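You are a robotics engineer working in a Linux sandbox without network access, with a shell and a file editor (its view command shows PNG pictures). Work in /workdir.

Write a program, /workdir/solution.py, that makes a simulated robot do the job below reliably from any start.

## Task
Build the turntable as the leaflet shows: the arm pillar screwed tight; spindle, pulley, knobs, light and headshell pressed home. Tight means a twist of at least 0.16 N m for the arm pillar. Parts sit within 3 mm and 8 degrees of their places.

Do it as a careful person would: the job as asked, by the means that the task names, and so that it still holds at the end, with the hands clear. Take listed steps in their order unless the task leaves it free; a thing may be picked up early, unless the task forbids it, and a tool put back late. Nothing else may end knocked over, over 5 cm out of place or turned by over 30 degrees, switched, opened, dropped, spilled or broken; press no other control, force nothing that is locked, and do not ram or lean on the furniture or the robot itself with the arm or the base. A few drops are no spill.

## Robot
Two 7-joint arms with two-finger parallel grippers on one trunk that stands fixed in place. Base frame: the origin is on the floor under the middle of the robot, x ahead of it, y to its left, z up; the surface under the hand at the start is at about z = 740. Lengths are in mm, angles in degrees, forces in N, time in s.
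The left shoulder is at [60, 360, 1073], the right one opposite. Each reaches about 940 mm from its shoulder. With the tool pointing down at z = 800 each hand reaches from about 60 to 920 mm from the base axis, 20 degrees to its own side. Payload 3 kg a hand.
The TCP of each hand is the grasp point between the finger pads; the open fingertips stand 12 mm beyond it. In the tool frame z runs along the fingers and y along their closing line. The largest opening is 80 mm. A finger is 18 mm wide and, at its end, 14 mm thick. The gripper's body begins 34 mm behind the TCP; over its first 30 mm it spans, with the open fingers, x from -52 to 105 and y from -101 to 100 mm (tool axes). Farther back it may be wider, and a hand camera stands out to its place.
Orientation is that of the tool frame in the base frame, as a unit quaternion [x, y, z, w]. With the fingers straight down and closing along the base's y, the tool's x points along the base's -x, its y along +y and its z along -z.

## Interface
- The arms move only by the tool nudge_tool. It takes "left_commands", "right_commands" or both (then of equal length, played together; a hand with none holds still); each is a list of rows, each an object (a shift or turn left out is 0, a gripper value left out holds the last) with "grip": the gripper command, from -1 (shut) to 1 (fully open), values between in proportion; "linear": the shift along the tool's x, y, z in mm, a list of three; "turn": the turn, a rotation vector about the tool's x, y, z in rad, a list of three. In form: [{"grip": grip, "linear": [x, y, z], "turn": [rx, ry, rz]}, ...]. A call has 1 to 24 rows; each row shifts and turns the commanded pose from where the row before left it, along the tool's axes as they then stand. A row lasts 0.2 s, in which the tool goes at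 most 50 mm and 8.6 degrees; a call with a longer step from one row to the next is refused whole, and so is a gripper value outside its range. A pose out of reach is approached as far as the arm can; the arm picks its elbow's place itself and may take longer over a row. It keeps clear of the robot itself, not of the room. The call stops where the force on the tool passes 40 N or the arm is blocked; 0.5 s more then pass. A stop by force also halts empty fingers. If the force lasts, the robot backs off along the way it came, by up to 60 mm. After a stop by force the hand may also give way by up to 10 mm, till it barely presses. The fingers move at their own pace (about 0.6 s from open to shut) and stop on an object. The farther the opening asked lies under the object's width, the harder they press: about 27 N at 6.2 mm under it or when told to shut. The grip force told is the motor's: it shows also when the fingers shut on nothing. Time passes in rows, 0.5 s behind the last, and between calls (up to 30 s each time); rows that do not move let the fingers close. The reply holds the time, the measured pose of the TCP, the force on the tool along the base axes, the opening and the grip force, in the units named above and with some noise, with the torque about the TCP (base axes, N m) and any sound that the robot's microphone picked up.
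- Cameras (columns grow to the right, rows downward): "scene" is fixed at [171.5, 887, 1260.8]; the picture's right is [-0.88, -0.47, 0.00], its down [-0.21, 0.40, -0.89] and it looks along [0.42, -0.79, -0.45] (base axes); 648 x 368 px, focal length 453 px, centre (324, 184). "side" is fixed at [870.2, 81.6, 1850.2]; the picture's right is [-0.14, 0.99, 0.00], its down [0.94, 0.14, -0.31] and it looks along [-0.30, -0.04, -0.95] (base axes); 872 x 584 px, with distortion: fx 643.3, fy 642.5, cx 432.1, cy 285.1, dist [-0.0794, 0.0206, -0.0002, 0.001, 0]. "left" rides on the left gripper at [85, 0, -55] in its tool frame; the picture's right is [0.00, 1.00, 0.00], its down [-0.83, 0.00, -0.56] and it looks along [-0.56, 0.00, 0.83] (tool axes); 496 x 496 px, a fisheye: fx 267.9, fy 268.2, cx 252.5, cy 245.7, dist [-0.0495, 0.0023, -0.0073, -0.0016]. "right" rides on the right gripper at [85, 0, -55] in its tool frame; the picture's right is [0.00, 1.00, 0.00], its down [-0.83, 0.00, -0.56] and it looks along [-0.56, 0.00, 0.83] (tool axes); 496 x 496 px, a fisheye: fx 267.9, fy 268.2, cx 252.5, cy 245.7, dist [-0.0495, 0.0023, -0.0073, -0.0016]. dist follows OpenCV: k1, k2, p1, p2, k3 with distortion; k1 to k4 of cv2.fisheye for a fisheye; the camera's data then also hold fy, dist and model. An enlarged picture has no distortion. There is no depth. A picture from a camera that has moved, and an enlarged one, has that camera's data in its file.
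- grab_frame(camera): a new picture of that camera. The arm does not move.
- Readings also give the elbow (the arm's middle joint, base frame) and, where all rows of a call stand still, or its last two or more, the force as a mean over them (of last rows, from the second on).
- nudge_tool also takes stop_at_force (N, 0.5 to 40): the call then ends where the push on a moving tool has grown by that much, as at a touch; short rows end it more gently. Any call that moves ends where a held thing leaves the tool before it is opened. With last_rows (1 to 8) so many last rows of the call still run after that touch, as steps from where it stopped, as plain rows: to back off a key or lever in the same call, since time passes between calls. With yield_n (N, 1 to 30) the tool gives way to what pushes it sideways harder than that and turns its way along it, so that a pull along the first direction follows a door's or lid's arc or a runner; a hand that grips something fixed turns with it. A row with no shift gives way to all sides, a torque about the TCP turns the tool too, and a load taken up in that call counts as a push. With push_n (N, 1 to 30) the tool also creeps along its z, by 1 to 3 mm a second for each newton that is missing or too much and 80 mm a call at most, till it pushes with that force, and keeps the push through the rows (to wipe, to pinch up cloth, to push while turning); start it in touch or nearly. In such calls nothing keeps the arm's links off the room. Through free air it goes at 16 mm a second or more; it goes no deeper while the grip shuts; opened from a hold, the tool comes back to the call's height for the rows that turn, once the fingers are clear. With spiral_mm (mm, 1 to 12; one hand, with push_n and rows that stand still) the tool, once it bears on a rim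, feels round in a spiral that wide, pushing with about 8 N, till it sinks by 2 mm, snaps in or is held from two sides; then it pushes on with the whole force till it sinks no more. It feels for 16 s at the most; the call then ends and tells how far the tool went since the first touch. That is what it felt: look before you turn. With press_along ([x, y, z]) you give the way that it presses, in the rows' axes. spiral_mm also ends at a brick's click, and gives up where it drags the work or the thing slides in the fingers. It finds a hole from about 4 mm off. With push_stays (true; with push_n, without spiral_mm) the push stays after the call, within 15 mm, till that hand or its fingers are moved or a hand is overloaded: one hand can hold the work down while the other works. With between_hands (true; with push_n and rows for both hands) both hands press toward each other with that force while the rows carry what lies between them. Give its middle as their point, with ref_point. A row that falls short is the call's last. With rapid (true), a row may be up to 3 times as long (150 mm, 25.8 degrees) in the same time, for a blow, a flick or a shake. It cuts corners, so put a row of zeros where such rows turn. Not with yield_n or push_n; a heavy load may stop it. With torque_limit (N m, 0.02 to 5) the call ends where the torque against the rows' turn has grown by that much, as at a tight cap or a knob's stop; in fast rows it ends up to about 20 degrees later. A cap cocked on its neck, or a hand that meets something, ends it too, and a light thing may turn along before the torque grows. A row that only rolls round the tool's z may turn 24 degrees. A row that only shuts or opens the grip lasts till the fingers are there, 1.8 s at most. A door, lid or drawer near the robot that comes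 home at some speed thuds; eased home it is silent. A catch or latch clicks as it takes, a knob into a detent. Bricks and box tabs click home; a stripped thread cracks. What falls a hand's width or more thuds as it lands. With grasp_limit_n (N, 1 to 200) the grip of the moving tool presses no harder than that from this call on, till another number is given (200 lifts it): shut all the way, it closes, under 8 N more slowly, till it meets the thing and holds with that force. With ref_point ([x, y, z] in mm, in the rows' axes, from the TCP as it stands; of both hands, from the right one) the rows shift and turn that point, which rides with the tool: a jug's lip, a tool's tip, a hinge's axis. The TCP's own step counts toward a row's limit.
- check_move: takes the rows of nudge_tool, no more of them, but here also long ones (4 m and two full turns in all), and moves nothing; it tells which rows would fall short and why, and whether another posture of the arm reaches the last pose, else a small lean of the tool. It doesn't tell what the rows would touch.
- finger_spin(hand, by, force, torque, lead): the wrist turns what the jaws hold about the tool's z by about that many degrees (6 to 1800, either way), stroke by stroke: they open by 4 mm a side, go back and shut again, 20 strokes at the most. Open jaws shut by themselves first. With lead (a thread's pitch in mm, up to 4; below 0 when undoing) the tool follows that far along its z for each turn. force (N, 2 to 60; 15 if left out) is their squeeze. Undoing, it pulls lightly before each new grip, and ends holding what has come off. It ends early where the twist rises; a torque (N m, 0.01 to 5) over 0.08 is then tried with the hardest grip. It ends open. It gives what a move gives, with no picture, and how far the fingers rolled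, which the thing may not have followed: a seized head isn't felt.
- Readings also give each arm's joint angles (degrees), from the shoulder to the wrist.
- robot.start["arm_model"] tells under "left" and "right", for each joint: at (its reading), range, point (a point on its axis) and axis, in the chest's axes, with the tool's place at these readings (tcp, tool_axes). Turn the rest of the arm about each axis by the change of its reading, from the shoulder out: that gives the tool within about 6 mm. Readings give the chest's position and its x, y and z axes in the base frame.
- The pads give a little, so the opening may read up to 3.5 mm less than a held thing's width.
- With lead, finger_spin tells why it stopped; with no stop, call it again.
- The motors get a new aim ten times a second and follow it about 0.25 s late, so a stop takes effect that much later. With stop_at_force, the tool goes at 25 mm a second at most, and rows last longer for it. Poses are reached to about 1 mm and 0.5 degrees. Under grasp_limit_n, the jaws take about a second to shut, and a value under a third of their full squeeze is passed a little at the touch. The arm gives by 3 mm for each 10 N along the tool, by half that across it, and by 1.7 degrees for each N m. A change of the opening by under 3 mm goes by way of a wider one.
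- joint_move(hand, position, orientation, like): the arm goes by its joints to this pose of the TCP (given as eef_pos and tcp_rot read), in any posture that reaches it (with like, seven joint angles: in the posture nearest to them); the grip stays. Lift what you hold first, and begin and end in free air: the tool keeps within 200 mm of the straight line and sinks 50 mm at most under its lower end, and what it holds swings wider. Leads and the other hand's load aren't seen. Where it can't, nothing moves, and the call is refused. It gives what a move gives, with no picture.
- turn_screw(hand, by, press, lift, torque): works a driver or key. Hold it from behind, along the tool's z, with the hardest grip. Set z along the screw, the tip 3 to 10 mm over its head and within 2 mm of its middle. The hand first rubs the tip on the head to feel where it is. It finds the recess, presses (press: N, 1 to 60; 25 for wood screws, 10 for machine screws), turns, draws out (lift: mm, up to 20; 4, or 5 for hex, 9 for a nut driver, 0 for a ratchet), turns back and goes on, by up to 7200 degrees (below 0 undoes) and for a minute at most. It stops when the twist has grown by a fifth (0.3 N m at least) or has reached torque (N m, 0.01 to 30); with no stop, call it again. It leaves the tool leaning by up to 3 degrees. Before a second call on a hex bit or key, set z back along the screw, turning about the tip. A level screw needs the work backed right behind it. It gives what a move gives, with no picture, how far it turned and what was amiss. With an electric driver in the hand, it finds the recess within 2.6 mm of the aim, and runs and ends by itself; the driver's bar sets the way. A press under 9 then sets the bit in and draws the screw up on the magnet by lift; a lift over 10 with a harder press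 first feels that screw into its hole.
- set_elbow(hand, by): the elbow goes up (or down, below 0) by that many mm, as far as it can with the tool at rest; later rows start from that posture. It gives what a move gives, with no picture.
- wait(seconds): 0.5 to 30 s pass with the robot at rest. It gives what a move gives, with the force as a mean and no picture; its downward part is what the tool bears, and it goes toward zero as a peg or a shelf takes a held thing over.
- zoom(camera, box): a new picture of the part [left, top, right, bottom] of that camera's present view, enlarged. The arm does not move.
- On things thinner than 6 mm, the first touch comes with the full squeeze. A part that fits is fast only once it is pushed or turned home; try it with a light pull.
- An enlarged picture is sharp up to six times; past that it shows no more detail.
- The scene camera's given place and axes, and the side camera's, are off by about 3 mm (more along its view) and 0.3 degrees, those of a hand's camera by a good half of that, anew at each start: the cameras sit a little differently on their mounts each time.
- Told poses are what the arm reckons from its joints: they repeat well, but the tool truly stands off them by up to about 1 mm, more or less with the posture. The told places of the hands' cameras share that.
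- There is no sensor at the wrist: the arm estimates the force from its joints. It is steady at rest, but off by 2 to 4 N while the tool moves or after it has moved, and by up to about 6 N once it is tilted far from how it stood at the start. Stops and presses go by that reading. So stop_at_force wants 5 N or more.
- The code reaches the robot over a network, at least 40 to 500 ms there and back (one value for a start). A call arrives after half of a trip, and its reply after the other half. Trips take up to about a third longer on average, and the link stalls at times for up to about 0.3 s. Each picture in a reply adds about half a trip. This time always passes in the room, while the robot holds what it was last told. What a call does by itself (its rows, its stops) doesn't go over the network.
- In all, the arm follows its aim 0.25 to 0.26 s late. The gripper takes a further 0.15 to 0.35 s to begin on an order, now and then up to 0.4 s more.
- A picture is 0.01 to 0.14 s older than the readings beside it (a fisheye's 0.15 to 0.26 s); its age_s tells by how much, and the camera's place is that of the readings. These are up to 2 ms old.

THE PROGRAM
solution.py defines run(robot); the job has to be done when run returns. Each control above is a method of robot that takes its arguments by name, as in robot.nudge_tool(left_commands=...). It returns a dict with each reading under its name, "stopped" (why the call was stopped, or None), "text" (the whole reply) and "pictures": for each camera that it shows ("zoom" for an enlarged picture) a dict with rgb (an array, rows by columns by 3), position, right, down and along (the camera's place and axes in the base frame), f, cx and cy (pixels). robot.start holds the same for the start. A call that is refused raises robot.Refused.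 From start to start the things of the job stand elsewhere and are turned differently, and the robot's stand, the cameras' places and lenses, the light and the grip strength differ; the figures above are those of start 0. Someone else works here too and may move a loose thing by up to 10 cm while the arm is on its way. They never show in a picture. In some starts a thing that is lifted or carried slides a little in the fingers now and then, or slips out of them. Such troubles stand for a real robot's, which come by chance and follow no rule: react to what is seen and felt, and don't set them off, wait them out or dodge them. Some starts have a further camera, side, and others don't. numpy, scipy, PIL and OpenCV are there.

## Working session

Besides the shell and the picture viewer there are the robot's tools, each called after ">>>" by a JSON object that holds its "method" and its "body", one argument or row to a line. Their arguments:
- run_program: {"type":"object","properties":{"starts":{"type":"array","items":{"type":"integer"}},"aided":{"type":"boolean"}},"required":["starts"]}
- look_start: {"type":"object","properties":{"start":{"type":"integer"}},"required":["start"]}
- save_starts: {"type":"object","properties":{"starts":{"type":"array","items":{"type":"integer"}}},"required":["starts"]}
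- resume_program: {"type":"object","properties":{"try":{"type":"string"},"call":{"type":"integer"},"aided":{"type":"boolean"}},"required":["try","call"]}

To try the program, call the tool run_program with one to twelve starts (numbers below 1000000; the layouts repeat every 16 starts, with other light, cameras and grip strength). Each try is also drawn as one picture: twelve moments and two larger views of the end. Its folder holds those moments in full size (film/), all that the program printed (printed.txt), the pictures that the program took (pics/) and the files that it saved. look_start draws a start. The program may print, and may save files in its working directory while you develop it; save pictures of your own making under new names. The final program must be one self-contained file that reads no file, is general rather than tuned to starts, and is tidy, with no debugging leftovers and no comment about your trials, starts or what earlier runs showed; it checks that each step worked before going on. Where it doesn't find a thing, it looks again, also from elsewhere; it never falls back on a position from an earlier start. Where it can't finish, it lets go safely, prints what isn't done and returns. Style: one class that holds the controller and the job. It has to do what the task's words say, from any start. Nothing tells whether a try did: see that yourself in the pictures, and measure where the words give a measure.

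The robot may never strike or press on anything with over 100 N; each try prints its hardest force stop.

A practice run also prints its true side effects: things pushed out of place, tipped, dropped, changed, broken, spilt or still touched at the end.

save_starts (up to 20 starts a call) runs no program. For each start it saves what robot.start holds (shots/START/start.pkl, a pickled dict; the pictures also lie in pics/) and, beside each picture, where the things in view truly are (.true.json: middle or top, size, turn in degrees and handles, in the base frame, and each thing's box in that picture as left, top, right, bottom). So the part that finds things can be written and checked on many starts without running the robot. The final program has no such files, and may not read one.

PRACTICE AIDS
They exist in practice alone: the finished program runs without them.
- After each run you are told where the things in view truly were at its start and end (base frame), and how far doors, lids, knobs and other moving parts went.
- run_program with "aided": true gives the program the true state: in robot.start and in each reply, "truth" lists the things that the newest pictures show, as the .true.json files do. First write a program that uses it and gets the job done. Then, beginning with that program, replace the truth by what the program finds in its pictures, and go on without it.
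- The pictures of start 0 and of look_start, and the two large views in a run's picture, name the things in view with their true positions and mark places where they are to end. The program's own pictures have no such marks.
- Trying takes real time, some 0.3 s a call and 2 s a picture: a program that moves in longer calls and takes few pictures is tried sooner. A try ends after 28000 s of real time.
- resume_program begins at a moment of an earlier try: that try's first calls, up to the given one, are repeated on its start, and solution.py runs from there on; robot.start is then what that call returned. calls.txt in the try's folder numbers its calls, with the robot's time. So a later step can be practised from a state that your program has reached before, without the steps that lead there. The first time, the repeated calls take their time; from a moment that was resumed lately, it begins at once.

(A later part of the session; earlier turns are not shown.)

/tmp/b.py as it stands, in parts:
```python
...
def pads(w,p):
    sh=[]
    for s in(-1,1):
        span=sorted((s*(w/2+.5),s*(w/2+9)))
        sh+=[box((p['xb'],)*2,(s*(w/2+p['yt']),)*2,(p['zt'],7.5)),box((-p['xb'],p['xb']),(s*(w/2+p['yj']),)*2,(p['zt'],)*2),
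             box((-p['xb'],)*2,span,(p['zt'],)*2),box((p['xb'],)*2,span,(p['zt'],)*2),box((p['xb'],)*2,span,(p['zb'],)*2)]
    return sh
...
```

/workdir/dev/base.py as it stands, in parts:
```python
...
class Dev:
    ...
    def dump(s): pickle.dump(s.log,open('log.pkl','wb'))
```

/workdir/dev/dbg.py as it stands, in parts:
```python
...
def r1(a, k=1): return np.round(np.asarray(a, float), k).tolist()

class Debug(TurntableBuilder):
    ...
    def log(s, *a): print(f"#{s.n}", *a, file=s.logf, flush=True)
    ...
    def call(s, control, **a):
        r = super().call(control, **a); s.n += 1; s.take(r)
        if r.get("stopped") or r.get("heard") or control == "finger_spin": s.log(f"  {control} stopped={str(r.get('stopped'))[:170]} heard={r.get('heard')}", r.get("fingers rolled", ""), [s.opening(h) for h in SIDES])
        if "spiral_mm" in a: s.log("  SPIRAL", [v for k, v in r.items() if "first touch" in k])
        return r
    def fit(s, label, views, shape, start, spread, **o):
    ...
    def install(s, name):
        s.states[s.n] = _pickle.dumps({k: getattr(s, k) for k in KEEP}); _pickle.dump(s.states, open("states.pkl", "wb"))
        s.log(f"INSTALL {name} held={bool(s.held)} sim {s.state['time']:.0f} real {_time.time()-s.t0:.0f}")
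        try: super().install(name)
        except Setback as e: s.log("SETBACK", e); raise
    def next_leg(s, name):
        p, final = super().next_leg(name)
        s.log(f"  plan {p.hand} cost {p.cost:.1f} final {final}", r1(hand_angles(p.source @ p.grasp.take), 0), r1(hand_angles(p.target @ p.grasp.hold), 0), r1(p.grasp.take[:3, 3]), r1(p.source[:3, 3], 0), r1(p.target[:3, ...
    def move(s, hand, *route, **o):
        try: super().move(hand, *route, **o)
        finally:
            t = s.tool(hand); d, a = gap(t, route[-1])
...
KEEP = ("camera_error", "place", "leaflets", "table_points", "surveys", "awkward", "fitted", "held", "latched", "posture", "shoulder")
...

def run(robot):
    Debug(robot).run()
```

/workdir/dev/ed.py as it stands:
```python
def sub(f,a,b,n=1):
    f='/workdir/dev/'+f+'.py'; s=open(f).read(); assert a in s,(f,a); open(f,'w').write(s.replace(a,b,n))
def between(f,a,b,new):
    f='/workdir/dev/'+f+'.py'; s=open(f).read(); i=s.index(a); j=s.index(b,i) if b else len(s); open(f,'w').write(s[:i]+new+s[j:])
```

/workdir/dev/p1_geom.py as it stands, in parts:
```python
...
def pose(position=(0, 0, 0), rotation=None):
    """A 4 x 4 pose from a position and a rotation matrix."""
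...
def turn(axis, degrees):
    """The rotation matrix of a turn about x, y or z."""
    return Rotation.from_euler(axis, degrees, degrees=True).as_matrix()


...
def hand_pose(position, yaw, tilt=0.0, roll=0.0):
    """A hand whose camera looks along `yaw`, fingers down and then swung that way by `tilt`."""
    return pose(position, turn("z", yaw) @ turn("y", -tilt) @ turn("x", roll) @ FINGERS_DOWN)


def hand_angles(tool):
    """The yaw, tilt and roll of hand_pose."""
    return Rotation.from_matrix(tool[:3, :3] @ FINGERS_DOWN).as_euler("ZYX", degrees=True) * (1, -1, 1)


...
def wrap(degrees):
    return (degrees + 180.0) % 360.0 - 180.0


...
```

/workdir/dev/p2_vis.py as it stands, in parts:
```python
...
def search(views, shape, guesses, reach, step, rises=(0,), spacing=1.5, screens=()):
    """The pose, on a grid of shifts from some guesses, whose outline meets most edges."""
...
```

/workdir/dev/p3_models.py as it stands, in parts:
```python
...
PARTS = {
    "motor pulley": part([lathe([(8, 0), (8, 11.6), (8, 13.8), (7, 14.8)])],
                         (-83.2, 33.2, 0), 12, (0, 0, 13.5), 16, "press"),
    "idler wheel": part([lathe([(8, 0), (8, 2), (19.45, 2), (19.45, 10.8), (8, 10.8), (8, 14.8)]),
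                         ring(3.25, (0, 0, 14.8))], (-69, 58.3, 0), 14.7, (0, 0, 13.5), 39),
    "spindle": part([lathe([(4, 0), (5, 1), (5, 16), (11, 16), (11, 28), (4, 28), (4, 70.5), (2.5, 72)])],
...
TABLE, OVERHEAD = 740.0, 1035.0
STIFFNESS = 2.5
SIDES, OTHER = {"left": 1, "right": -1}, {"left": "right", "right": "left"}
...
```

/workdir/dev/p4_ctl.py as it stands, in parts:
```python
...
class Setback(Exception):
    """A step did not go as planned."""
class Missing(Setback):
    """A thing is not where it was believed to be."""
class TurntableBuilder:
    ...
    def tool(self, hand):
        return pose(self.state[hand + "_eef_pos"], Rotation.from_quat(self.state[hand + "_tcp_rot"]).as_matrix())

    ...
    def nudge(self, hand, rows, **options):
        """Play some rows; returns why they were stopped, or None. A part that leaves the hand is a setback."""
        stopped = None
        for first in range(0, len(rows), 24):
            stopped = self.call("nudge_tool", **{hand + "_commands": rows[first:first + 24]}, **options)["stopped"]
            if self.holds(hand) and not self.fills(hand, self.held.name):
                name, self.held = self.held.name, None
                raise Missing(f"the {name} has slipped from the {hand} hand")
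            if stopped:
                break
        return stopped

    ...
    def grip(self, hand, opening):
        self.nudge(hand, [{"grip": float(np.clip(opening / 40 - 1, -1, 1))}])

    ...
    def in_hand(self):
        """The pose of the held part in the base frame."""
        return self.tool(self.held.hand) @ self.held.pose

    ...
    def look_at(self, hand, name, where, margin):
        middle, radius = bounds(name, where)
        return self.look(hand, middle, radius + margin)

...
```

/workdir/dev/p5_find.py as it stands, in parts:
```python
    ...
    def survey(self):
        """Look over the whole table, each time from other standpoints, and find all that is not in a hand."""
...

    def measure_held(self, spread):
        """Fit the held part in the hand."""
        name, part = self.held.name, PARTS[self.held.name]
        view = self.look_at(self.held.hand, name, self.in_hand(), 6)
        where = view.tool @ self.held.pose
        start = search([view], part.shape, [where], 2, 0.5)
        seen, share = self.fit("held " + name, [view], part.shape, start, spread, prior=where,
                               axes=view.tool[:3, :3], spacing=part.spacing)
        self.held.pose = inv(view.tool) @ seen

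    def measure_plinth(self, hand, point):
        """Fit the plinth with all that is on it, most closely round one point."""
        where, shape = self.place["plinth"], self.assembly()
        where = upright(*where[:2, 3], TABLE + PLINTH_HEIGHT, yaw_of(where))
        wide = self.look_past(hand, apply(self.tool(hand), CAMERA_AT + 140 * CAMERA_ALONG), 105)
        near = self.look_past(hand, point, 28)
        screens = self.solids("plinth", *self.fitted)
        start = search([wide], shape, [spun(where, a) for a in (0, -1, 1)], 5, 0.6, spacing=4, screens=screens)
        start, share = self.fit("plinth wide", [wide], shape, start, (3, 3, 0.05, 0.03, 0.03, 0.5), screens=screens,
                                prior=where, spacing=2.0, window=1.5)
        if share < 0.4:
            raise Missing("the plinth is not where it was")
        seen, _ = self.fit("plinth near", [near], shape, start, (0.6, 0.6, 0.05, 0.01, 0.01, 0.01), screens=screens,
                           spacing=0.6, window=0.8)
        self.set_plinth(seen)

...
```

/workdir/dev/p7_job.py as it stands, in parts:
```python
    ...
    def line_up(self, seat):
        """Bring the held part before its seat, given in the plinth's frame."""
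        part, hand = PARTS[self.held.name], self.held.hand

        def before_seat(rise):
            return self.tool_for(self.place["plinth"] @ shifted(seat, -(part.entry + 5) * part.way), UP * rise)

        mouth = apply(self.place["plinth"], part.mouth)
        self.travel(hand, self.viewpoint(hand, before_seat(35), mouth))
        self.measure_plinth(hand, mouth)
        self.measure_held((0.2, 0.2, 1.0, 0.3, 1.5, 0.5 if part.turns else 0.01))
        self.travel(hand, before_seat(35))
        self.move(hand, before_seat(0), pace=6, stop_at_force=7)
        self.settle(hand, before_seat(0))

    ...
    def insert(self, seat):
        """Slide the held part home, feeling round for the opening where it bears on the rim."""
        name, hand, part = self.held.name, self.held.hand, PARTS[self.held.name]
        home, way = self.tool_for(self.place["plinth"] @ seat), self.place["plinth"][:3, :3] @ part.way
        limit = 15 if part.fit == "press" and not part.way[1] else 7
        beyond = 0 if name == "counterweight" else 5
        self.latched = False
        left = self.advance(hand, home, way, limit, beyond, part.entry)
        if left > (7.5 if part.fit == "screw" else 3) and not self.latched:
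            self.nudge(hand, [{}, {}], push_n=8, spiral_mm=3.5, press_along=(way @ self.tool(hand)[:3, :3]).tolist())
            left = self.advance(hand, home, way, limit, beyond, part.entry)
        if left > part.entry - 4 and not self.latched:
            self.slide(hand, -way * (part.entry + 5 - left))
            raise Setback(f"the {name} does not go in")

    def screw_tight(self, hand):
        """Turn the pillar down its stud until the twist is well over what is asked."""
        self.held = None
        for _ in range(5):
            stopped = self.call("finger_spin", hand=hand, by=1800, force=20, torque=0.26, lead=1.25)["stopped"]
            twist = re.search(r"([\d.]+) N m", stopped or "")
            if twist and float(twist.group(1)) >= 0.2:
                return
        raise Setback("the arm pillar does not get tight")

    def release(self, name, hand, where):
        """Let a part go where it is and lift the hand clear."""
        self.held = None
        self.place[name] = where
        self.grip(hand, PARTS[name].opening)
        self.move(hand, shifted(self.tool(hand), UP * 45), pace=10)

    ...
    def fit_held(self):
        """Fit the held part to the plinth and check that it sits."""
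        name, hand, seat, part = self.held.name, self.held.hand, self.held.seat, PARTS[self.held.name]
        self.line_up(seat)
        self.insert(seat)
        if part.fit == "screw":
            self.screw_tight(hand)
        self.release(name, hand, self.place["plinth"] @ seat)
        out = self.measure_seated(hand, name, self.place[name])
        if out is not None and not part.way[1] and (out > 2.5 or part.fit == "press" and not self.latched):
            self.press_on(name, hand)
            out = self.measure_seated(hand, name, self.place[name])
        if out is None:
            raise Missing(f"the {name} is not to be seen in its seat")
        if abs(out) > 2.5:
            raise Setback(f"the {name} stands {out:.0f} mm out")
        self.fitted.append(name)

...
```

```bash
cd /workdir; for d in runs/014_* runs/016_*; do echo $d $(stat -c '%y' $d/log.txt $d/film.png $d/calls.txt $d/solution.py| cut -c12-19) $(grep -o "real [0-9]*" $d/log.txt | tail -1); done; cat dev/p2_vis.py dev/p2b_find.py; cat dev/off.py
```

```text
runs/014_start0 00:00:00 00:00:00 12:49:15
runs/014_start12 00:00:00 00:00:00 12:49:18
runs/014_start2 00:00:00 00:00:00 12:49:18
runs/014_start4 00:00:00 00:00:00 12:49:47
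runs/014_start6 00:00:00 00:00:00 12:49:17
runs/014_start9 00:00:00 00:00:00 12:49:47
runs/016_start1 14:01:40 00:00:00 00:00:00 13:40:31 real 1268
runs/016_start8 13:53:05 00:00:00 00:00:00 13:40:31 real 753

# ---------------------------------------------------------------- fitting shapes to pictures

def project(view, points):
    """Pixels of base-frame points in an enlarged picture; points behind the camera land far outside."""
    local = (points - view.eye) @ view.axes.T
    depth = np.maximum(local[..., 2:], 1e-3)
    return view.focal * local[..., :2] / depth + view.centre


def in_picture(view, pixels, border=3):
    return ((pixels >= border) & (pixels < np.array(view.rgb.shape[1::-1]) - border)).all(-1)


def sample(image, pixels):
    """Interpolated values of an image at a two-dimensional array of pixels."""
    grid = np.clip(pixels, -9, 9999).astype(np.float32)
    return cv2.remap(image, grid[..., 0], grid[..., 1], cv2.INTER_LINEAR)


def shades(rgb):
    """Log brightness, redness and blueness, which a colour cast or a shadow only shifts."""
    log = np.log(rgb.astype(np.float32) + 10)
    return np.dstack([log.mean(2), log[..., 0] - log[..., 1], log[..., 2] - log[..., 1]])


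def edge_tensor(view):
    """The colour structure tensor of a picture, in units of the picture's own grain."""
    if view.tensor is None:
        image = cv2.GaussianBlur(shades(view.rgb) * np.float32([1, 1.2, 1.2]), (0, 0), 1.2)
        gx, gy = cv2.Sobel(image, -1, 1, 0, scale=0.125), cv2.Sobel(image, -1, 0, 1, scale=0.125)
        tensor = np.dstack([(gx * gx).sum(2), (gx * gy).sum(2), (gy * gy).sum(2)])
        grain = np.sqrt(np.percentile(tensor[..., 0] + tensor[..., 2], 40))
        view.tensor = tensor / np.float32(np.clip(2.5 * grain, 0.006, 0.02)) ** 2
    return view.tensor


def edge_field(view, blur):
    """Edge directions as doubled angles with lengths up to 1, spread over some pixels."""
    xx, xy, yy = np.moveaxis(edge_tensor(view), 2, 0)
    field = np.dstack([xx - yy, 2 * xy]) / (xx + yy + 2)[..., None]
    return cv2.GaussianBlur(field, (0, 0), blur) * np.float32(math.hypot(1, blur / 1.6))


def outline(view, shape, where, spacing, screens=()):
    """The visible edge points of a placed shape and their tangents, in the shape's own frame."""
    back = inv(where)
    eye = apply(back, view.eye)
    points, tangents = (np.vstack(part) for part in zip(*(solid_edges(s, eye, spacing) for s in shape)))
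    keep = in_picture(view, project(view, apply(where, points)))
    points, tangents = points[keep], tangents[keep]
    keep = ~hidden(points, eye, shape + moved(view.screens + list(screens), back))
    return points[keep], tangents[keep]


def edge_normals(view, points, tangents):
    """The pixels of edge points and the edge's unit normal at each."""
    pixels = project(view, points)
    along = unit(project(view, points + 0.1 * tangents) - pixels)
    return pixels, np.stack([-along[..., 1], along[..., 0]], -1)


def search(views, shape, guesses, reach, step, rises=(0,), spacing=1.5, screens=()):
    """The pose, on a grid of shifts from some guesses, whose outline meets most edges."""
    span = np.arange(-reach, reach + step / 2, step)
    offsets = np.array(list(itertools.product(span, span, rises)))
    best_score, best = -1.0, guesses[0]
    fields = [edge_field(v, max(1.0, 0.5 * step * v.focal / norm(v.eye - best[:3, 3]))) for v in views]
    for where in guesses:
        score, count = np.zeros(len(offsets)), 0
        for view, field in zip(views, fields):
            points, tangents = outline(view, shape, where, spacing, screens)
            if len(points):
                points = apply(where, points)
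                nx, ny = edge_normals(view, points, tangents @ where[:3, :3].T)[1].T
                found = sample(field, project(view, points + offsets[:, None]))
                score += found[..., 0] @ (nx * nx - ny * ny) + found[..., 1] @ (2 * nx * ny)
                count += len(points)
        if count and score.max() / count > best_score:
            best_score, best = score.max() / count, shifted(where, offsets[score.argmax()])
    return best


def nearest_edges(view, pixels, normals, window):
    """For each outline point: the offset to the likeliest edge along its normal, and its strength."""
    steps = np.arange(-2.5 * window - 1, 2.5 * window + 1.1, 0.5)
    xx, xy, yy = np.moveaxis(sample(edge_tensor(view), pixels[:, None] + steps[:, None] * normals[:, None]), 2, 0)
    nx, ny = normals[:, :1], normals[:, 1:]
    across = np.maximum(xx * nx * nx + 2 * xy * nx * ny + yy * ny * ny, 0)
    response = np.sqrt(across)
    excess = np.maximum(response - 1.5 * np.sqrt(np.maximum(xx + yy - across, 0)), 0)
    strength = (excess ** 2 / (excess ** 2 + 1))[:, 1:-1]
    before, here, after = response[:, :-2], response[:, 1:-1], response[:, 2:]
    merit = strength * ((here >= before) & (here > after)) * np.exp(-0.5 * (steps[1:-1] / window) ** 2)
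    pick = np.arange(len(pixels)), merit.argmax(1)
    bend = np.minimum(before[pick] - 2 * here[pick] + after[pick], -1e-6)
    offset = steps[1:-1][pick[1]] + np.clip(0.25 * (before[pick] - after[pick]) / bend, -0.25, 0.25)
    return offset, strength[pick] * (merit[pick] > 0)


def refine(views, shape, start, spread, prior=None, axes=None, window=1.0, spacing=1.0, screens=()):
    """Fit a shape to the edges in some pictures; returns its pose and the share of its outline that was met.

    spread holds the expected distance from the prior pose along and about the given axes (mm, degrees).
    Each picture may also be off a little as a whole, as the arm's reckoning is.
    """
    prior = start if prior is None else prior
    axes = np.eye(3) if axes is None else axes
    stiffness = np.r_[1 / np.array(spread[:3]), 1 / np.radians(spread[3:]), np.full(2 * len(views), 1 / 0.15)] ** 2
    where, slack, share = start.copy(), np.zeros((len(views), 2)), 0.0
    for round_ in range(9):
        if round_ % 4 == 0:
            outlines = [outline(view, shape, where, spacing, screens) for view in views]
        away = np.r_[(where[:3, 3] - prior[:3, 3]) @ axes,
                     Rotation.from_matrix(where[:3, :3] @ prior[:3, :3].T).as_rotvec() @ axes, slack.ravel()]
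        matrix, pull, met, count = np.diag(stiffness), -stiffness * away, 0.0, 0
        for index, (view, (points, tangents)) in enumerate(zip(views, outlines)):
            if len(points) < 8:
                continue
            points = apply(where, points)
            pixels, normals = edge_normals(view, points, tangents @ where[:3, :3].T)
            scale = view.focal / ((points - view.eye) @ view.axes[2])
            width = max(1.2, max(0.2, window * 0.65 ** round_) * np.median(scale))
            offset, strength = nearest_edges(view, pixels + slack[index] * scale[:, None], normals, width)
            weight = strength / (1 + (offset / (0.6 * width)) ** 2) ** 2 * 30 / len(points) / 0.1 ** 2
            tilt = (normals * (pixels - view.centre)).sum(1, keepdims=True) / view.focal
            outward = normals @ view.axes[:2] - tilt * view.axes[2]
            rows = np.zeros((len(points), len(stiffness)))
            rows[:, :3], rows[:, 3:6] = outward @ axes, np.cross(points - where[:3, 3], outward) @ axes
            rows[:, 6 + 2 * index:8 + 2 * index] = normals
            matrix += rows.T @ (rows * weight[:, None])
            pull += rows.T @ (weight * offset / scale)
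            met, count = met + (strength * (np.abs(offset) < 1.3 * width)).sum(), count + len(points)
        step = np.linalg.solve(matrix, pull)
        where = pose(where[:3, 3] + axes @ step[:3],
                     Rotation.from_rotvec(axes @ step[3:6]).as_matrix() @ where[:3, :3])
        slack += step[6:].reshape(-1, 2)
        share = met / max(count, 20)
    return where, share



# ---------------------------------------------------------------- finding things on the table

def overhead(view, area, height):
    """A picture redrawn as a map of a level plane: the map, which of its cells are seen, and where it belongs."""
    cells = np.stack(np.mgrid[0:area.size[0]:8, 0:area.size[1]:8], -1)
    points = np.dstack([area.corner + area.step * cells, np.full(cells.shape[:2], height)])
    seen = in_picture(view, project(view, points), 8) & (unit(view.eye - points)[..., 2] > 0.55)
    seen[seen] = ~hidden(points[seen], view.eye, view.screens)
    if not seen.any():
        return None
    low, high = cells[seen].min(0), np.minimum(cells[seen].max(0) + 1, area.size)
    plane = np.c_[(0, area.step, 0), (area.step, 0, 0), np.r_[area.corner + area.step * low, height] - view.eye]
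    camera = np.array([(view.focal, 0, view.centre[0]), (0, view.focal, view.centre[1]), (0, 0, 1)])
    size = tuple(int(n) for n in high - low)[::-1]
    rgb = cv2.warpPerspective(view.rgb, camera @ view.axes @ plane, size, borderMode=cv2.BORDER_REFLECT,
                              flags=cv2.INTER_LINEAR | cv2.WARP_INVERSE_MAP)
    seen = seen[low[0] // 8:high[0] // 8 + 1, low[1] // 8:high[1] // 8 + 1].astype(np.float32)
    return Data(rgb=rgb, tensor=None, seen=cv2.resize(seen, size) > 0.9, cells=np.s_[low[0]:high[0], low[1]:high[1]])


def edge_map(area, height):
    """The edges that the pictures of an area agree on in a level plane."""
    if height not in area.maps:
        total, count = np.zeros((*area.size, 2), np.float32), np.full((*area.size, 1), 0.3, np.float32)
        for flat in filter(None, (overhead(view, area, height) for view in area.views)):
            total[flat.cells] += edge_field(flat, 1.0) * flat.seen[..., None]
            count[flat.cells] += flat.seen[..., None]
        area.maps[height] = total / count
    return area.maps[height]


def map_area(views, low, high, step=1.25):
    return Data(views=views, corner=np.array(low, float), step=step, maps={},
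                size=np.ceil((np.array(high) - low) / step).astype(int))


def candidates(area, shape, resting, yaws, free, count):
    """The poses, shifted and turned from a resting pose, at which the level edges of a shape fit a map best."""
    eye = apply(inv(resting), resting[:3, 3] + (0.1, 0.1, 1500))
    points, tangents = (np.vstack(part) for part in zip(*(solid_edges(s, eye, area.step) for s in shape)))
    keep = ~hidden(points, eye, shape)
    points, tangents = apply(resting, points[keep]), tangents[keep] @ resting[:3, :3].T
    keep = np.abs(tangents[:, 2]) < 0.5
    points, tangents, levels = points[keep], tangents[keep], 4 * np.round(points[keep, 2] / 4)
    half = int(norm(points[:, :2], axis=1).max() / area.step) + 2
    best, best_yaw = np.full(area.size, -9.0, np.float32), np.zeros(area.size)
    for yaw in yaws:
        cells = np.round(points @ turn("z", yaw).T / area.step).astype(int)[:, :2] + half
        x, y, _ = (tangents @ turn("z", yaw).T).T
        score = np.zeros(area.size, np.float32)
        for level, channel in itertools.product(np.unique(levels), (0, 1)):
            kernel = np.zeros((2 * half + 1, 2 * half + 1), np.float32)
            np.add.at(kernel, tuple(cells[levels == level].T), (x * x - y * y, -2 * x * y)[channel][levels == level])
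            score += cv2.filter2D(edge_map(area, level)[..., channel], -1, kernel, borderType=cv2.BORDER_CONSTANT)
        best_yaw[score > best], best = yaw, np.maximum(best, score)
    best[~free] = -9
    peaks = np.argwhere((best == cv2.dilate(best, np.ones((13, 13)))) & (best > 0))
    peaks = peaks[np.argsort(-best[tuple(peaks.T)])[:count]]
    return [upright(*(area.corner + area.step * peak), 0, best_yaw[tuple(peak)]) @ resting for peak in peaks]


def best_views(views, middle, radius, count):
    """The pictures that show a ball most sharply, one from each standpoint."""
    chosen = []
    for view in sorted(views, key=lambda v: norm(v.eye - middle) ** 2 / v.focal):
        border = min(radius * view.focal / norm(view.eye - middle), 25)
        if in_picture(view, project(view, middle), border) and not hidden(middle[None], view.eye, view.screens)[0] \
                and all(norm(view.eye - other.eye) > 5 for other in chosen):
            chosen.append(view)
    return chosen[:count]


def colour_of(views, where, cloud, screens):
    """The median shades of what the pictures show of a placed shape."""
    points = apply(where, cloud[::1 + len(cloud) // 300] * (0.85, 0.85, 1))
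    found = [np.zeros((0, 3))]
    for view in views:
        pixels = project(view, points)
        pixels = pixels[in_picture(view, pixels) & ~hidden(points, view.eye, view.screens + screens)]
        if len(pixels):
            found.append(shades(sample(view.rgb, pixels[None]))[0])
    return np.median(np.vstack(found), 0) if len(found) > 1 else np.full(3, 99.0)
import pickle,glob,time,sys,os
for f in ('p0_head','p1_geom','p2_vis','p2b_find','p3_models'): exec(open(f'/workdir/dev/{f}.py').read())
exec(''.join(open(f'/workdir/dev/{f}.py').read() for f in('p4_ctl','p5_find','p6_plan','p7_job')))
exec(open('/workdir/dev/dbg.py').read())
def fake(s=0,cls=TurntableBuilder): return cls(Data(start=pickle.load(open(f'/workdir/shots/{s}/start.pkl','rb')),Refused=KeyError))
def load(run,s,name='survey.pkl'):
    vs,truth=pickle.load(open(glob.glob(f'/workdir/runs/{run:03d}_start{s}/**/{name}',recursive=True)[0],'rb'))[:2]
    vs=[Data(**v) for v in vs]
    for v in vs: v.screens=moved(fingers(80)+[PALM],v.tool); v.tensor=None
    return vs,truth
def tile(ims,cols,size,out):
    o=[]
    for i in ims:
        k=size/max(i.shape[:2]); i=cv2.resize(i,None,fx=k,fy=k,interpolation=cv2.INTER_AREA if k<1 else cv2.INTER_CUBIC)
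        c=np.zeros((size,size,3),np.uint8); c[:i.shape[0],:i.shape[1]]=i[:size,:size]; o.append(c)
    while len(o)%cols: o.append(np.zeros_like(o[0]))
    cv2.imwrite(out,np.vstack([np.hstack(o[i:i+cols]) for i in range(0,len(o),cols)])[...,::-1])stat: cannot statx 'runs/014_start0/log.txt': No such file or directory
grep: runs/014_start0/log.txt: No such file or directory
stat: cannot statx 'runs/014_start12/log.txt': No such file or directory
grep: runs/014_start12/log.txt: No such file or directory
stat: cannot statx 'runs/014_start2/log.txt': No such file or directory
grep: runs/014_start2/log.txt: No such file or directory
stat: cannot statx 'runs/014_start4/log.txt': No such file or directory
grep: runs/014_start4/log.txt: No such file or directory
stat: cannot statx 'runs/014_start6/log.txt': No such file or directory
grep: runs/014_start6/log.txt: No such file or directory
stat: cannot statx 'runs/014_start9/log.txt': No such file or directory
grep: runs/014_start9/log.txt: No such file or directory
```

```bash
cd /workdir; cat dev/ed.py fm.py; ls runs/016_start8/pics | tail -5; ls runs/016_start8/pics | wc -l; df -h /workdir | tail -1; du -sh runs
```

```text
def sub(f,a,b,n=1):
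    f='/workdir/dev/'+f+'.py'; s=open(f).read(); assert a in s,(f,a); open(f,'w').write(s.replace(a,b,n))
def between(f,a,b,new):
    f='/workdir/dev/'+f+'.py'; s=open(f).read(); i=s.index(a); j=s.index(b,i) if b else len(s); open(f,'w').write(s[:i]+new+s[j:])
import sys,cv2,glob,numpy as np
exec(open('/workdir/dev/lib.py').read())
d=glob.glob(f'/workdir/runs/{int(sys.argv[1]):03d}_*')[0]; cols=int(sys.argv[2]); size=int(sys.argv[3]); ims=[]
for a in sys.argv[4:]:
    if a[0]=='p':
        f=glob.glob(f'{d}/pics/{int(a[1:]):03d}_*.png')[0]; im=(255*(cv2.imread(f)[...,::-1]/255.)**.7).astype(np.uint8).copy(); cv2.putText(im,a,(4,20),0,.7,(255,255,0),2); ims.append(im)
    else:
        lo,hi=(a.split('-')*2)[:2] if '-' not in a else a.split('-')
        ims+=[cv2.imread(f'{d}/f{k:03d}.jpg')[...,::-1] for k in range(int(lo),int(hi)+1)]
tile(ims,cols,size,'/workdir/pics/m1.png')
258_zoom.png
260_zoom.json
260_zoom.png
261_zoom.json
261_zoom.png
280
/dev/vda        252G  2.2G   79G   3% /
713M	runs
```

```bash
cd /workdir; cat > /tmp/e1.py <<'E'
exec(open('/workdir/dev/ed.py').read())
between('p7_job','    def screw_tight','    def release','''    def screw_tight(self, hand):
        """Turn the pillar down its stud until the twist is well over what is asked."""
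        before, wrist, self.held = self.tool(hand), self.state[hand + "_joint angles"][6], None
        twist = 0.0
        for _ in range(4):
            stopped = self.call("finger_spin", hand=hand, by=1800, force=20, torque=TWIST, lead=1.25)["stopped"] or ""
            told = re.search(r"([\\d.]+) N m", stopped)
            twist = TWIST if "torque asked for" in stopped else float(told.group(1)) if told else 0.0
            if twist >= 0.2:
                break
        wound = SIDES[hand] * (self.state[hand + "_joint angles"][6] - wrist)
        wound += wrap(hand_angles(self.tool(hand))[0] - hand_angles(before)[0] - wound)
        self.nudge(hand, [{"turn": [0, 0, math.radians(wound) / 24]}] * 24)
        return twist >= 0.2

''')
sub('p7_job','''        if part.fit == "screw":
            self.screw_tight(hand)
        self.release(name, hand, self.place["plinth"] @ seat)
''','''        tight = part.fit != "screw" or self.screw_tight(hand)
        self.release(name, hand, self.place["plinth"] @ seat)
        if not tight:
            raise Setback(f"the {name} does not get tight")
''')
sub('p7_job','''        if out is None:
            raise Missing(f"the {name} is not to be seen in its seat")
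        if abs(out) > 2.5:''','''        if self.latched and (out is None or out < 4):
            out = 0
        if out is None:
            raise Missing(f"the {name} is not to be seen in its seat")
        if out > 2.5:''')
sub('p7_job','''        if left > part.entry - 4 and not self.latched:''','''        if not self.latched and (left > part.entry - 4 or name == "headshell"):''')
sub('p7_job','''(out > 2.5 or part.fit == "press" and not self.latched):''','''not self.latched and (out > 2.5 or part.fit == "press"):''')
sub('p3_models','STIFFNESS = 2.5','STIFFNESS, TWIST = 2.5, 0.26')
sub('p4_ctl','''                name, self.held = self.held.name, None
''','''                name, self.held = self.held.name, None
                self.grip(hand, PARTS[name].opening)
''')
between('p5_find','    def measure_held','    def measure_plinth','''    def measure_held(self, spread, slid=0):
        """Fit the held part in the hand; it may have slid down by some millimetres and swung on the pads."""
        name, part = self.held.name, PARTS[self.held.name]
        view = self.look_at(self.held.hand, name, self.in_hand(), 6 + slid / 2)
        where = view.tool @ self.held.pose
        swung = [view.tool @ pose((0, 0, 0), turn("y", a)) @ self.held.pose for a in sorted(range(-slid, slid + 1, 2), key=abs)]
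        start = search([view], part.shape, swung, 0 if slid else 2, 0.5, np.arange(-slid, 0.1 + slid / 4, 0.5))
        seen, share = self.fit("held " + name, [view], part.shape, start, spread, prior=where,
                               axes=view.tool[:3, :3], spacing=part.spacing)
        self.held.pose = inv(view.tool) @ seen

''')
sub('p7_job','''self.measure_held((0.2, 0.2, 1.0, 0.3, 1.5, 0.5 if part.turns else 0.01))''','''self.measure_held((0.2, 0.2, 3.0, 0.3, 3.0, 0.5 if part.turns else 0.01), 10)''')
sub('dbg','''        except Setback as e: s.log("SETBACK", e); raise''','''        except Setback as e:
            s.log("SETBACK", e)
            if "slipped" in str(e) and STOP_AT_SLIP:
                h = "left" if "left" in str(e) else "right"; s.log("  hand at", r1(s.tool(h)[:3, 3]), r1(hand_angles(s.tool(h))))
                s.states[s.n] = _pickle.dumps({k: getattr(s, k) for k in KEEP}); _pickle.dump(s.states, open("states.pkl", "wb"))
                s.survey(); s.log("  truth", s.raw[name]); raise Done()
            raise''')
sub('dbg','''def run(robot):
    Debug(robot).run()''','''class Done(Exception): pass
STOP_AT_SLIP = True
def run(robot):
    try: Debug(robot).run()
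    except Done: pass''')
E
python3 /tmp/e1.py && ./build.sh dev/dbg.py && python3 -c "import solution"; cat build.sh; python3 - <<'E'
exec(open('/workdir/dev/off.py').read())
t=hand_pose((0,0,0),20); print(hand_angles(t@pose((0,0,0),turn('z',30))))
E
```

```text
#!/bin/bash
cd /workdir; cat dev/p0_head.py dev/p1_geom.py dev/p2_vis.py dev/p2b_find.py dev/p3_models.py dev/p4_ctl.py dev/p5_find.py dev/p6_plan.py dev/p7_job.py "$@" > solution.py; python3 -c "
import solution"
[-10.  -0.   0.]
```

>>> {"method": "run_program", "body": {
  "starts": [0,2,4,6],
  "aided": true
}}

```text
start 0: the program ran to its end; ended at 1036 s after 619 calls; force stops 0; side effects: none; picture: runs/017_start0/film.png
truly, at the start (base frame, mm): turntable plinth middle [535.0, 93.0, 769.0], turned -46.0 degrees; idler wheel middle [664.0, 411.0, 747.0], turned 103.0 degrees; platter middle [484.0, 367.0, 760.0], turned 1.0 degrees; record weight middle [902.0, -217.0, 751.0], turned -22.0 degrees; arm rest middle [636.0, -158.0, 781.0], turned -88.0 degrees; tonearm middle [648.0, -218.0, 773.0], turned -88.0 degrees; counterweight middle [653.0, -279.0, 751.0], turned -81.0 degrees; spindle middle [753.0, 46.0, 776.0], turned -27.0 degrees; motor pulley middle [821.0, 356.0, 748.0], turned 66.0 degrees; arm pillar middle [822.0, -265.0, 766.0], turned -86.0 degrees; headshell middle [468.0, -278.0, 750.0], turned -92.0 degrees; stylus light middle [377.0, -266.0, 765.0], turned 149.0 degrees; volume knob middle [535.0, 486.0, 749.0], turned 21.0 degrees; pitch knob middle [739.0, 141.0, 749.0], turned -165.0 degrees; turntable parts holder middle [638.0, -188.0, 757.0], turned -88.0 degrees
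truly, at the end (base frame, mm): turntable plinth middle [535.0, 93.0, 769.0], turned -46.0 degrees; idler wheel middle [529.0, 182.0, 792.0], turned 104.0 degrees; platter middle [513.0, 126.0, 807.0], turned -21.0 degrees; record weight middle [513.0, 126.0, 838.0], turned -19.0 degrees; arm rest middle [592.0, 9.0, 805.0], turned -46.0 degrees; tonearm middle [624.0, 40.0, 831.0], turned -46.0 degrees; counterweight middle [664.0, 78.0, 832.0], turned -46.0 degrees; spindle middle [513.0, 127.0, 804.0], turned -50.0 degrees; motor pulley middle [501.0, 176.0, 792.0], turned 82.0 degrees; arm pillar middle [646.0, 61.0, 810.0], turned -52.0 degrees; headshell middle [558.0, -22.0, 827.0], turned -48.0 degrees; stylus light middle [484.0, 17.0, 800.0], turned 175.0 degrees; volume knob middle [395.0, 124.0, 793.0], turned -57.0 degrees; pitch knob middle [519.0, -8.0, 793.0], turned 141.0 degrees; yellow filter middle [535.0, 555.0, 748.0], turned -90.0 degrees; red filter middle [565.0, 620.0, 748.0], turned -90.0 degrees
The turntable is built.

start 2: the program ran to its end; ended at 621 s after 332 calls; force stops 0; side effects: none; picture: runs/017_start2/film.png
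truly, at the start (base frame, mm): turntable plinth middle [552.0, 80.0, 769.0], turned 174.0 degrees; idler wheel middle [750.0, 322.0, 747.0], turned -86.0 degrees; platter middle [624.0, 304.0, 760.0], turned 175.0 degrees; record weight middle [849.0, -265.0, 751.0], turned -128.0 degrees; arm rest middle [677.0, -145.0, 781.0], turned -101.0 degrees; tonearm middle [674.0, -206.0, 773.0], turned -101.0 degrees; counterweight middle [602.0, -280.0, 751.0], turned -94.0 degrees; spindle middle [748.0, -127.0, 780.0], turned 179.0 degrees; motor pulley middle [807.0, 355.0, 748.0], turned 46.0 degrees; arm pillar middle [430.0, -319.0, 766.0], turned 38.0 degrees; headshell middle [636.0, -332.0, 750.0], turned -88.0 degrees; stylus light middle [431.0, -219.0, 765.0], turned 65.0 degrees; volume knob middle [612.0, 462.0, 749.0], turned 26.0 degrees; pitch knob middle [672.0, 478.0, 749.0], turned 82.0 degrees; turntable parts holder middle [671.0, -175.0, 757.0], turned -101.0 degrees; yellow filter middle [535.0, 555.0, 748.0], turned -90.0 degrees
truly, at the end (base frame, mm): turntable plinth middle [552.0, 80.0, 769.0], turned 174.0 degrees; idler wheel middle [614.0, 15.0, 792.0], turned -169.0 degrees; platter middle [624.0, 304.0, 760.0], turned 175.0 degrees; record weight middle [849.0, -265.0, 751.0], turned -128.0 degrees; arm rest middle [677.0, -145.0, 781.0], turned -101.0 degrees; tonearm middle [674.0, -206.0, 773.0], turned -101.0 degrees; counterweight middle [602.0, -280.0, 751.0], turned -94.0 degrees; spindle middle [777.0, -80.0, 751.0], turned 148.0 degrees; motor pulley middle [631.0, 38.0, 792.0], turned -21.0 degrees; arm pillar middle [430.0, -319.0, 766.0], turned 38.0 degrees; headshell middle [636.0, -332.0, 750.0], turned -88.0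 degrees; stylus light middle [431.0, -219.0, 765.0], turned 65.0 degrees; volume knob middle [612.0, 462.0, 749.0], turned 26.0 degrees; pitch knob middle [672.0, 478.0, 749.0], turned 82.0 degrees; yellow filter middle [535.0, 555.0, 748.0], turned -90.0 degrees; red filter middle [565.0, 620.0, 748.0], turned -90.0 degrees
Setback: the spindle is not where it was.
Setback: the spindle is not to be seen.
Setback: the spindle is not to be seen.
Setback: the spindle is not to be seen.
Setback: the spindle is not to be seen.
Setback: the left hand did not get where it should: it fell short.
Not fitted: spindle, stylus light, pitch knob, volume knob, arm pillar, arm rest, platter, record weight, tonearm, headshell, counterweight.

start 4: the program ran to its end; ended at 1209 s after 672 calls; force stops 0; side effects: none; picture: runs/017_start4/film.png
truly, at the start (base frame, mm): turntable plinth middle [580.0, 200.0, 769.0], turned 156.0 degrees; idler wheel middle [811.0, 311.0, 747.0], turned -5.0 degrees; platter middle [606.0, 481.0, 760.0], turned -96.0 degrees; record weight middle [680.0, -265.0, 751.0], turned 58.0 degrees; arm rest middle [743.0, -29.0, 781.0], turned -102.0 degrees; tonearm middle [740.0, -89.0, 773.0], turned -102.0 degrees; counterweight middle [592.0, -127.0, 751.0], turned -83.0 degrees; spindle middle [921.0, -85.0, 776.0], turned -146.0 degrees; motor pulley middle [780.0, 78.0, 748.0], turned -19.0 degrees; arm pillar middle [517.0, -69.0, 766.0], turned -25.0 degrees; headshell middle [599.0, -214.0, 750.0], turned -106.0 degrees; stylus light middle [585.0, -262.0, 765.0], turned 65.0 degrees; volume knob middle [845.0, 218.0, 749.0], turned -75.0 degrees; pitch knob middle [814.0, 487.0, 749.0], turned 108.0 degrees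; turntable parts holder middle [737.0, -58.0, 757.0], turned -102.0 degrees; yellow filter middle [635.0, 655.0, 748.0], turned -90.0 degrees
truly, at the end (base frame, mm): turntable plinth middle [579.0, 200.0, 769.0], turned 156.0 degrees; idler wheel middle [618.0, 119.0, 792.0], turned -121.0 degrees; platter middle [612.0, 177.0, 807.0], turned -132.0 degrees; record weight middle [612.0, 177.0, 838.0], turned 94.0 degrees; arm rest middle [495.0, 257.0, 805.0], turned -26.0 degrees; tonearm middle [477.0, 216.0, 831.0], turned 156.0 degrees; counterweight middle [453.0, 162.0, 832.0], turned -24.0 degrees; spindle middle [612.0, 177.0, 804.0], turned 170.0 degrees; motor pulley middle [641.0, 136.0, 792.0], turned 25.0 degrees; arm pillar middle [464.0, 188.0, 810.0], turned -61.0 degrees; headshell middle [513.0, 298.0, 828.0], turned 156.0 degrees; stylus light middle [597.0, 290.0, 799.0], turned 94.0 degrees; volume knob middle [721.0, 223.0, 793.0], turned -72.0 degrees; pitch knob middle [556.0, 300.0, 793.0], turned 85.0 degrees; yellow filter middle [635.0, 655.0, 748.0], turned -90.0 degrees; red filter middle [665.0, 720.0, 748.0], turned -90.0 degrees
Setback: the pitch knob is not where it was.
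The turntable is built.

start 6: the program ran to its end; ended at 1021 s after 618 calls; force stops 0; side effects: none; picture: runs/017_start6/film.png
truly, at the start (base frame, mm): turntable plinth middle [561.0, 80.0, 769.0], turned 171.0 degrees; idler wheel middle [768.0, 182.0, 747.0], turned -32.0 degrees; platter middle [585.0, 341.0, 760.0], turned 70.0 degrees; record weight middle [375.0, -113.0, 751.0], turned -83.0 degrees; arm rest middle [639.0, -117.0, 781.0], turned -76.0 degrees; tonearm middle [663.0, -173.0, 773.0], turned -76.0 degrees; counterweight middle [625.0, -255.0, 751.0], turned -126.0 degrees; spindle middle [459.0, -289.0, 776.0], turned -174.0 degrees; motor pulley middle [744.0, 368.0, 748.0], turned 56.0 degrees; arm pillar middle [723.0, -274.0, 766.0], turned 16.0 degrees; headshell middle [584.0, -315.0, 750.0], turned -58.0 degrees; stylus light middle [498.0, -277.0, 765.0], turned 116.0 degrees; volume knob middle [907.0, 315.0, 749.0], turned 79.0 degrees; pitch knob middle [737.0, 411.0, 749.0], turned -82.0 degrees; turntable parts holder middle [647.0, -146.0, 757.0], turned -76.0 degrees; leaflet middle [909.0, 60.0, 873.0], turned -90.0 degrees
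truly, at the end (base frame, mm): turntable plinth middle [560.0, 80.0, 769.0], turned 171.0 degrees; idler wheel middle [619.0, 11.0, 792.0], turned -140.0 degrees; platter middle [597.0, 66.0, 808.0], turned 40.0 degrees; record weight middle [380.0, -121.0, 751.0], turned -99.0 degrees; arm rest middle [463.0, 112.0, 805.0], turned -10.0 degrees; tonearm middle [663.0, -173.0, 773.0], turned -76.0 degrees; counterweight middle [625.0, -255.0, 751.0], turned -126.0 degrees; spindle middle [597.0, 66.0, 805.0], turned -148.0 degrees; motor pulley middle [637.0, 34.0, 792.0], turned -10.0 degrees; arm pillar middle [452.0, 38.0, 810.0], turned 31.0 degrees; headshell middle [584.0, -315.0, 750.0], turned -58.0 degrees; stylus light middle [553.0, 171.0, 799.0], turned 142.0 degrees; volume knob middle [690.0, 139.0, 793.0], turned 80.0 degrees; pitch knob middle [511.0, 169.0, 793.0], turned -71.0 degrees; yellow filter middle [535.0, 555.0, 748.0], turned -90.0 degrees; red filter middle [565.0, 620.0, 748.0], turned -90.0 degrees
Setback: the motor pulley is not where it was.
Setback: the left hand did not get where it should: it fell short.
Setback: the record weight is not to be seen.
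Setback: the left hand did not get where it should: it fell short.
Setback: the plinth is not to be seen.
Setback: the left hand did not get where it should: it fell short.
Setback: the left hand did not get where it should: it fell short.
Not fitted: record weight, tonearm, headshell, counterweight.
```

```bash
cd /workdir; grep -v "plinth wide\|plinth near" runs/017_start2/log.txt | sed -n '/INSTALL spindle/,$p' | cut -c1-220; echo; grep -v " f[0-9]* " runs/017_start6/log.txt | cut -c1-230
```

```text
#134 INSTALL spindle held=False sim 222 real 403
#134   plan right cost 0.9 final True [42.0, -0.0, -0.0] [56.0, 0.0, 0.0] [0.0, 0.0, 43.0] [750.0, -127.0, 741.0] [591.0, 68.0, 768.0]
#139   f19 spindle: 0.39 at [750.2, -126.3, 741.0] d [-0.1, -0.0, -0.0] rot [-0.1, -0.0, 0.0] err [2.2, 0.7, -2.0] tilt 3
#141   f20 spindle: 0.39 at [750.4, -126.2, 741.1] d [-0.3, -0.4, 0.0] rot [-0.1, -0.1, -0.0] err [2.4, 0.8, -1.9] tilt 3
#149   f21 spindle: 0.20 at [751.9, -127.4, 741.1] d [-0.0, 0.3, 0.0] rot [0.0, 0.0, -0.0] err [2.9, -6.4, 2.1] tilt 14
#149 SETBACK the spindle is not where it was
#191 SURVEY 48s [[812.0, 822.0], [809.0, 91.0]] missing ['spindle'] off []
#191 INSTALL spindle held=False sim 305 real 571
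#191 SETBACK the spindle is not to be seen
#232 SURVEY 57s [[812.0, 822.0], [808.0, 86.0]] missing ['spindle'] off []
#232 INSTALL spindle held=False sim 391 real 706
#232 SETBACK the spindle is not to be seen
#273 SURVEY 55s [[812.0, 822.0], [809.0, 91.0]] missing ['spindle'] off []
#273 INSTALL spindle held=False sim 476 real 838
#273 SETBACK the spindle is not to be seen
#314 SURVEY 54s [[812.0, 822.0], [809.0, 90.0]] missing ['spindle'] off []
#314 INSTALL spindle held=False sim 562 real 973
#314 SETBACK the spindle is not to be seen

#49 SURVEY 115s [[813.0, 822.0], [813.0, 60.0]] missing [] off [('volume knob', [-265.2, 308.1, 0.2])]
#49 INSTALL motor pulley held=False sim 57 real 191
#49   plan left cost 1.0 final True [-30.0, 0.0, 0.0] [-91.0, 0.0, -0.0] [0.0, 0.0, 13.5] [745.0, 368.0, 740.0] [637.0, 33.0, 783.0]
#53 SETBACK the motor pulley is not where it was
#93 SURVEY 49s [[813.0, 61.0], [814.0, 822.0]] missing [] off []
#93 INSTALL motor pulley held=False sim 145 real 337
#93   plan left cost 0.9 final True [-22.0, 0.0, 0.0] [-91.0, 0.0, 0.0] [0.0, 0.0, 13.5] [803.0, 390.0, 740.0] [637.0, 33.0, 783.0]
#107 INSTALL motor pulley held=True sim 194 real 383
#130   nudge_tool stopped=None heard=snap  [14.9, 79.9]
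#132   advance 16.9:0 15.9:0 14.7:0 12.5:0 11.2:0 10.3:2 9.2:3 9.0:4 5.6:2 3.8:2 3.0:2 1.5:2 0.0:3 0.0:5 0.0:3 grip 14.9 43.7
#135 INSTALL idler wheel held=False sim 233 real 451
#135   plan left cost 1.3 final True [2.0, 0.0, -0.0] [-107.0, 0.0, 0.0] [0.0, 0.0, 13.5] [768.0, 182.0, 741.0] [619.0, 11.0, 784.0]
#148 INSTALL idler wheel held=True sim 248 real 474
#167   advance 19.9:0 18.4:1 17.4:1 14.8:1 14.0:1 13.7:3 13.5:5 13.2:10 13.3:2 grip 38.9 44.5
#168   nudge_tool stopped=stopped in row 2 (left hand): it sank and bears again, or is held from two sides; the commanded pose is now the measured one heard=None  [38.9, 79.9]
#168   SPIRAL [[-0.1, 0.7, -11.9]]
#173   advance 1.3:0 1.3:2 1.2:6 1.2:8 1.2:4 grip 38.9 43.7
#176 INSTALL spindle held=False sim 289 real 542
#176   plan right cost 0.8 final True [34.0, 0.0, 0.0] [61.0, -0.0, -0.0] [0.0, 0.0, 43.0] [458.0, -290.0, 740.0] [599.0, 66.0, 768.0]
#191 INSTALL spindle held=True sim 312 real 563
#218   nudge_tool stopped=None heard=snap  [48.8, 6.6]
#219   advance 20.9:0 19.7:-0 17.9:-1 16.2:-0 14.8:-0 14.3:1 13.9:4 13.6:5 10.1:3 7.0:4 6.2:5 5.7:7 4.8:8 4.3:10 3.5:12 3.0:14 0.3:12 0.2:4 grip 6.6 43.7
#222 INSTALL stylus light held=False sim 354 real 626
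#222   plan right cost 0.8 final True [34.0, -0.0, -0.0] [61.0, -0.0, 0.0] [0.0, 0.0, 34.0] [498.0, -278.0, 740.0] [555.0, 170.0, 773.0]
#237 INSTALL stylus light held=True sim 370 real 644
#261   nudge_tool stopped=None heard=snap  [48.8, 13.2]
#262   advance 16.2:0 14.9:0 13.0:-0 12.0:-1 10.3:1 9.2:1 8.8:2 7.6:3 6.2:3 5.3:4 4.7:6 4.0:7 1.5:6 0.2:6 0.2:2 grip 13.2 43.9
#265 INSTALL pitch knob held=False sim 411 real 708
#265   plan left cost 1.5 final True [-14.0, 0.0, 0.0] [-3.0, -0.0, -0.0] [0.0, 0.0, 14.5] [737.0, 410.0, 740.0] [512.0, 169.0, 784.0]
#282 INSTALL pitch knob held=True sim 436 real 730
#304   nudge_tool stopped=None heard=snap  [18.2, 24.1]
#306   advance 17.9:0 16.4:1 15.0:1 13.5:1 12.2:0 10.6:0 9.7:2 5.5:2 3.3:2 2.3:2 0.2:1 -0.2:3 -0.2:7 -0.2:2 grip 18.2 44.0
#309 INSTALL volume knob held=False sim 473 real 780
#309   plan left cost 40.4 final True [-62.0, 30.0, -0.0] [-67.0, 30.0, -0.0] [18.0, -0.0, 20.4] [907.0, 315.0, 740.0] [692.0, 139.0, 784.0]
#324 INSTALL volume knob held=True sim 500 real 813
#345   nudge_tool stopped=None heard=snap  [17.8, 24.1]
#347   advance 17.7:0 16.2:1 14.8:1 13.1:1 11.9:2 10.2:3 7.9:2 4.4:2 3.3:3 1.6:4 0.4:5 0.4:7 0.4:2 grip 17.8 44.1
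#350 INSTALL arm pillar held=False sim 536 real 862
#350   plan right cost 0.8 final True [58.0, 0.0, -0.0] [69.0, 0.0, 0.0] [0.0, 0.0, 20.0] [723.0, -275.0, 739.0] [452.0, 39.0, 784.0]
#366 INSTALL arm pillar held=True sim 560 real 885
#390   advance 16.3:0 15.0:-0 13.6:0 11.9:-0 10.3:1 9.8:1 9.1:3 8.9:6 5.1:-0 3.5:-1 3.5:4 3.4:6 3.4:10 3.5:1 grip 29.0 43.9
#391   finger_spin stopped=None heard=None 1060.0 [28.7, 44.9]
#392   finger_spin stopped=the twist at the wrist rose to the torque asked for heard=None 12.0 [28.7, 44.9]
#396 INSTALL arm rest held=False sim 695 real 1069
#396   plan right cost 0.9 final True [12.0, -0.0, 0.0] [81.0, -0.0, 0.0] [0.0, 0.0, 41.0] [639.0, -117.0, 748.0] [464.0, 112.0, 772.0]
#411 INSTALL arm rest held=True sim 712 real 1086
#436   advance 16.9:0 15.3:0 13.8:-0 12.4:-1 11.6:2 10.5:2 9.9:5 6.6:1 5.2:1 3.6:0 2.2:1 0.7:1 0.4:4 0.4:7 0.4:11 0.4:2 grip 7.3 43.6
#439 INSTALL platter held=False sim 753 real 1143
#439   plan left cost 1.0 final True [-22.0, 0.0, 0.0] [-51.0, 0.0, -0.0] [0.0, 0.0, 37.5] [585.0, 341.0, 741.0] [597.0, 64.0, 787.0]
#456 INSTALL platter held=True sim 778 real 1163
#490   advance 57.8:0 56.7:0 55.5:0 53.8:1 51.9:2 50.6:1 49.6:1 44.8:1 41.2:2 37.0:1 33.1:1 29.5:2 25.1:1 20.8:2 16.8:2 12.5:2 9.6:3 7.4:3 3.2:2 1.9:1 0.8:2 0.3:5 0.3:7 0.3:3 grip 35.6 43.4
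#493 INSTALL record weight held=False sim 832 real 1239
#493   plan right cost 0.8 final True [58.0, -0.0, -0.0] [61.0, -0.0, 0.0] [0.0, 0.0, 19.5] [375.0, -113.0, 740.0] [597.0, 66.0, 827.0]
#509 INSTALL record weight held=True sim 855 real 1260
#510   nudge_tool stopped=stopped in row 10 (right hand): the held thing left the tool; the commanded pose is now the measured one heard=None  [46.9, 0.0]
#511 SETBACK the record weight has slipped from the right hand
#511   hand at [375.4, -113.8, 889.4] [58.2, -0.3, -0.2]
#528 INSTALL record weight held=False sim 885 real 1288
#528 SETBACK the record weight is not to be seen
```

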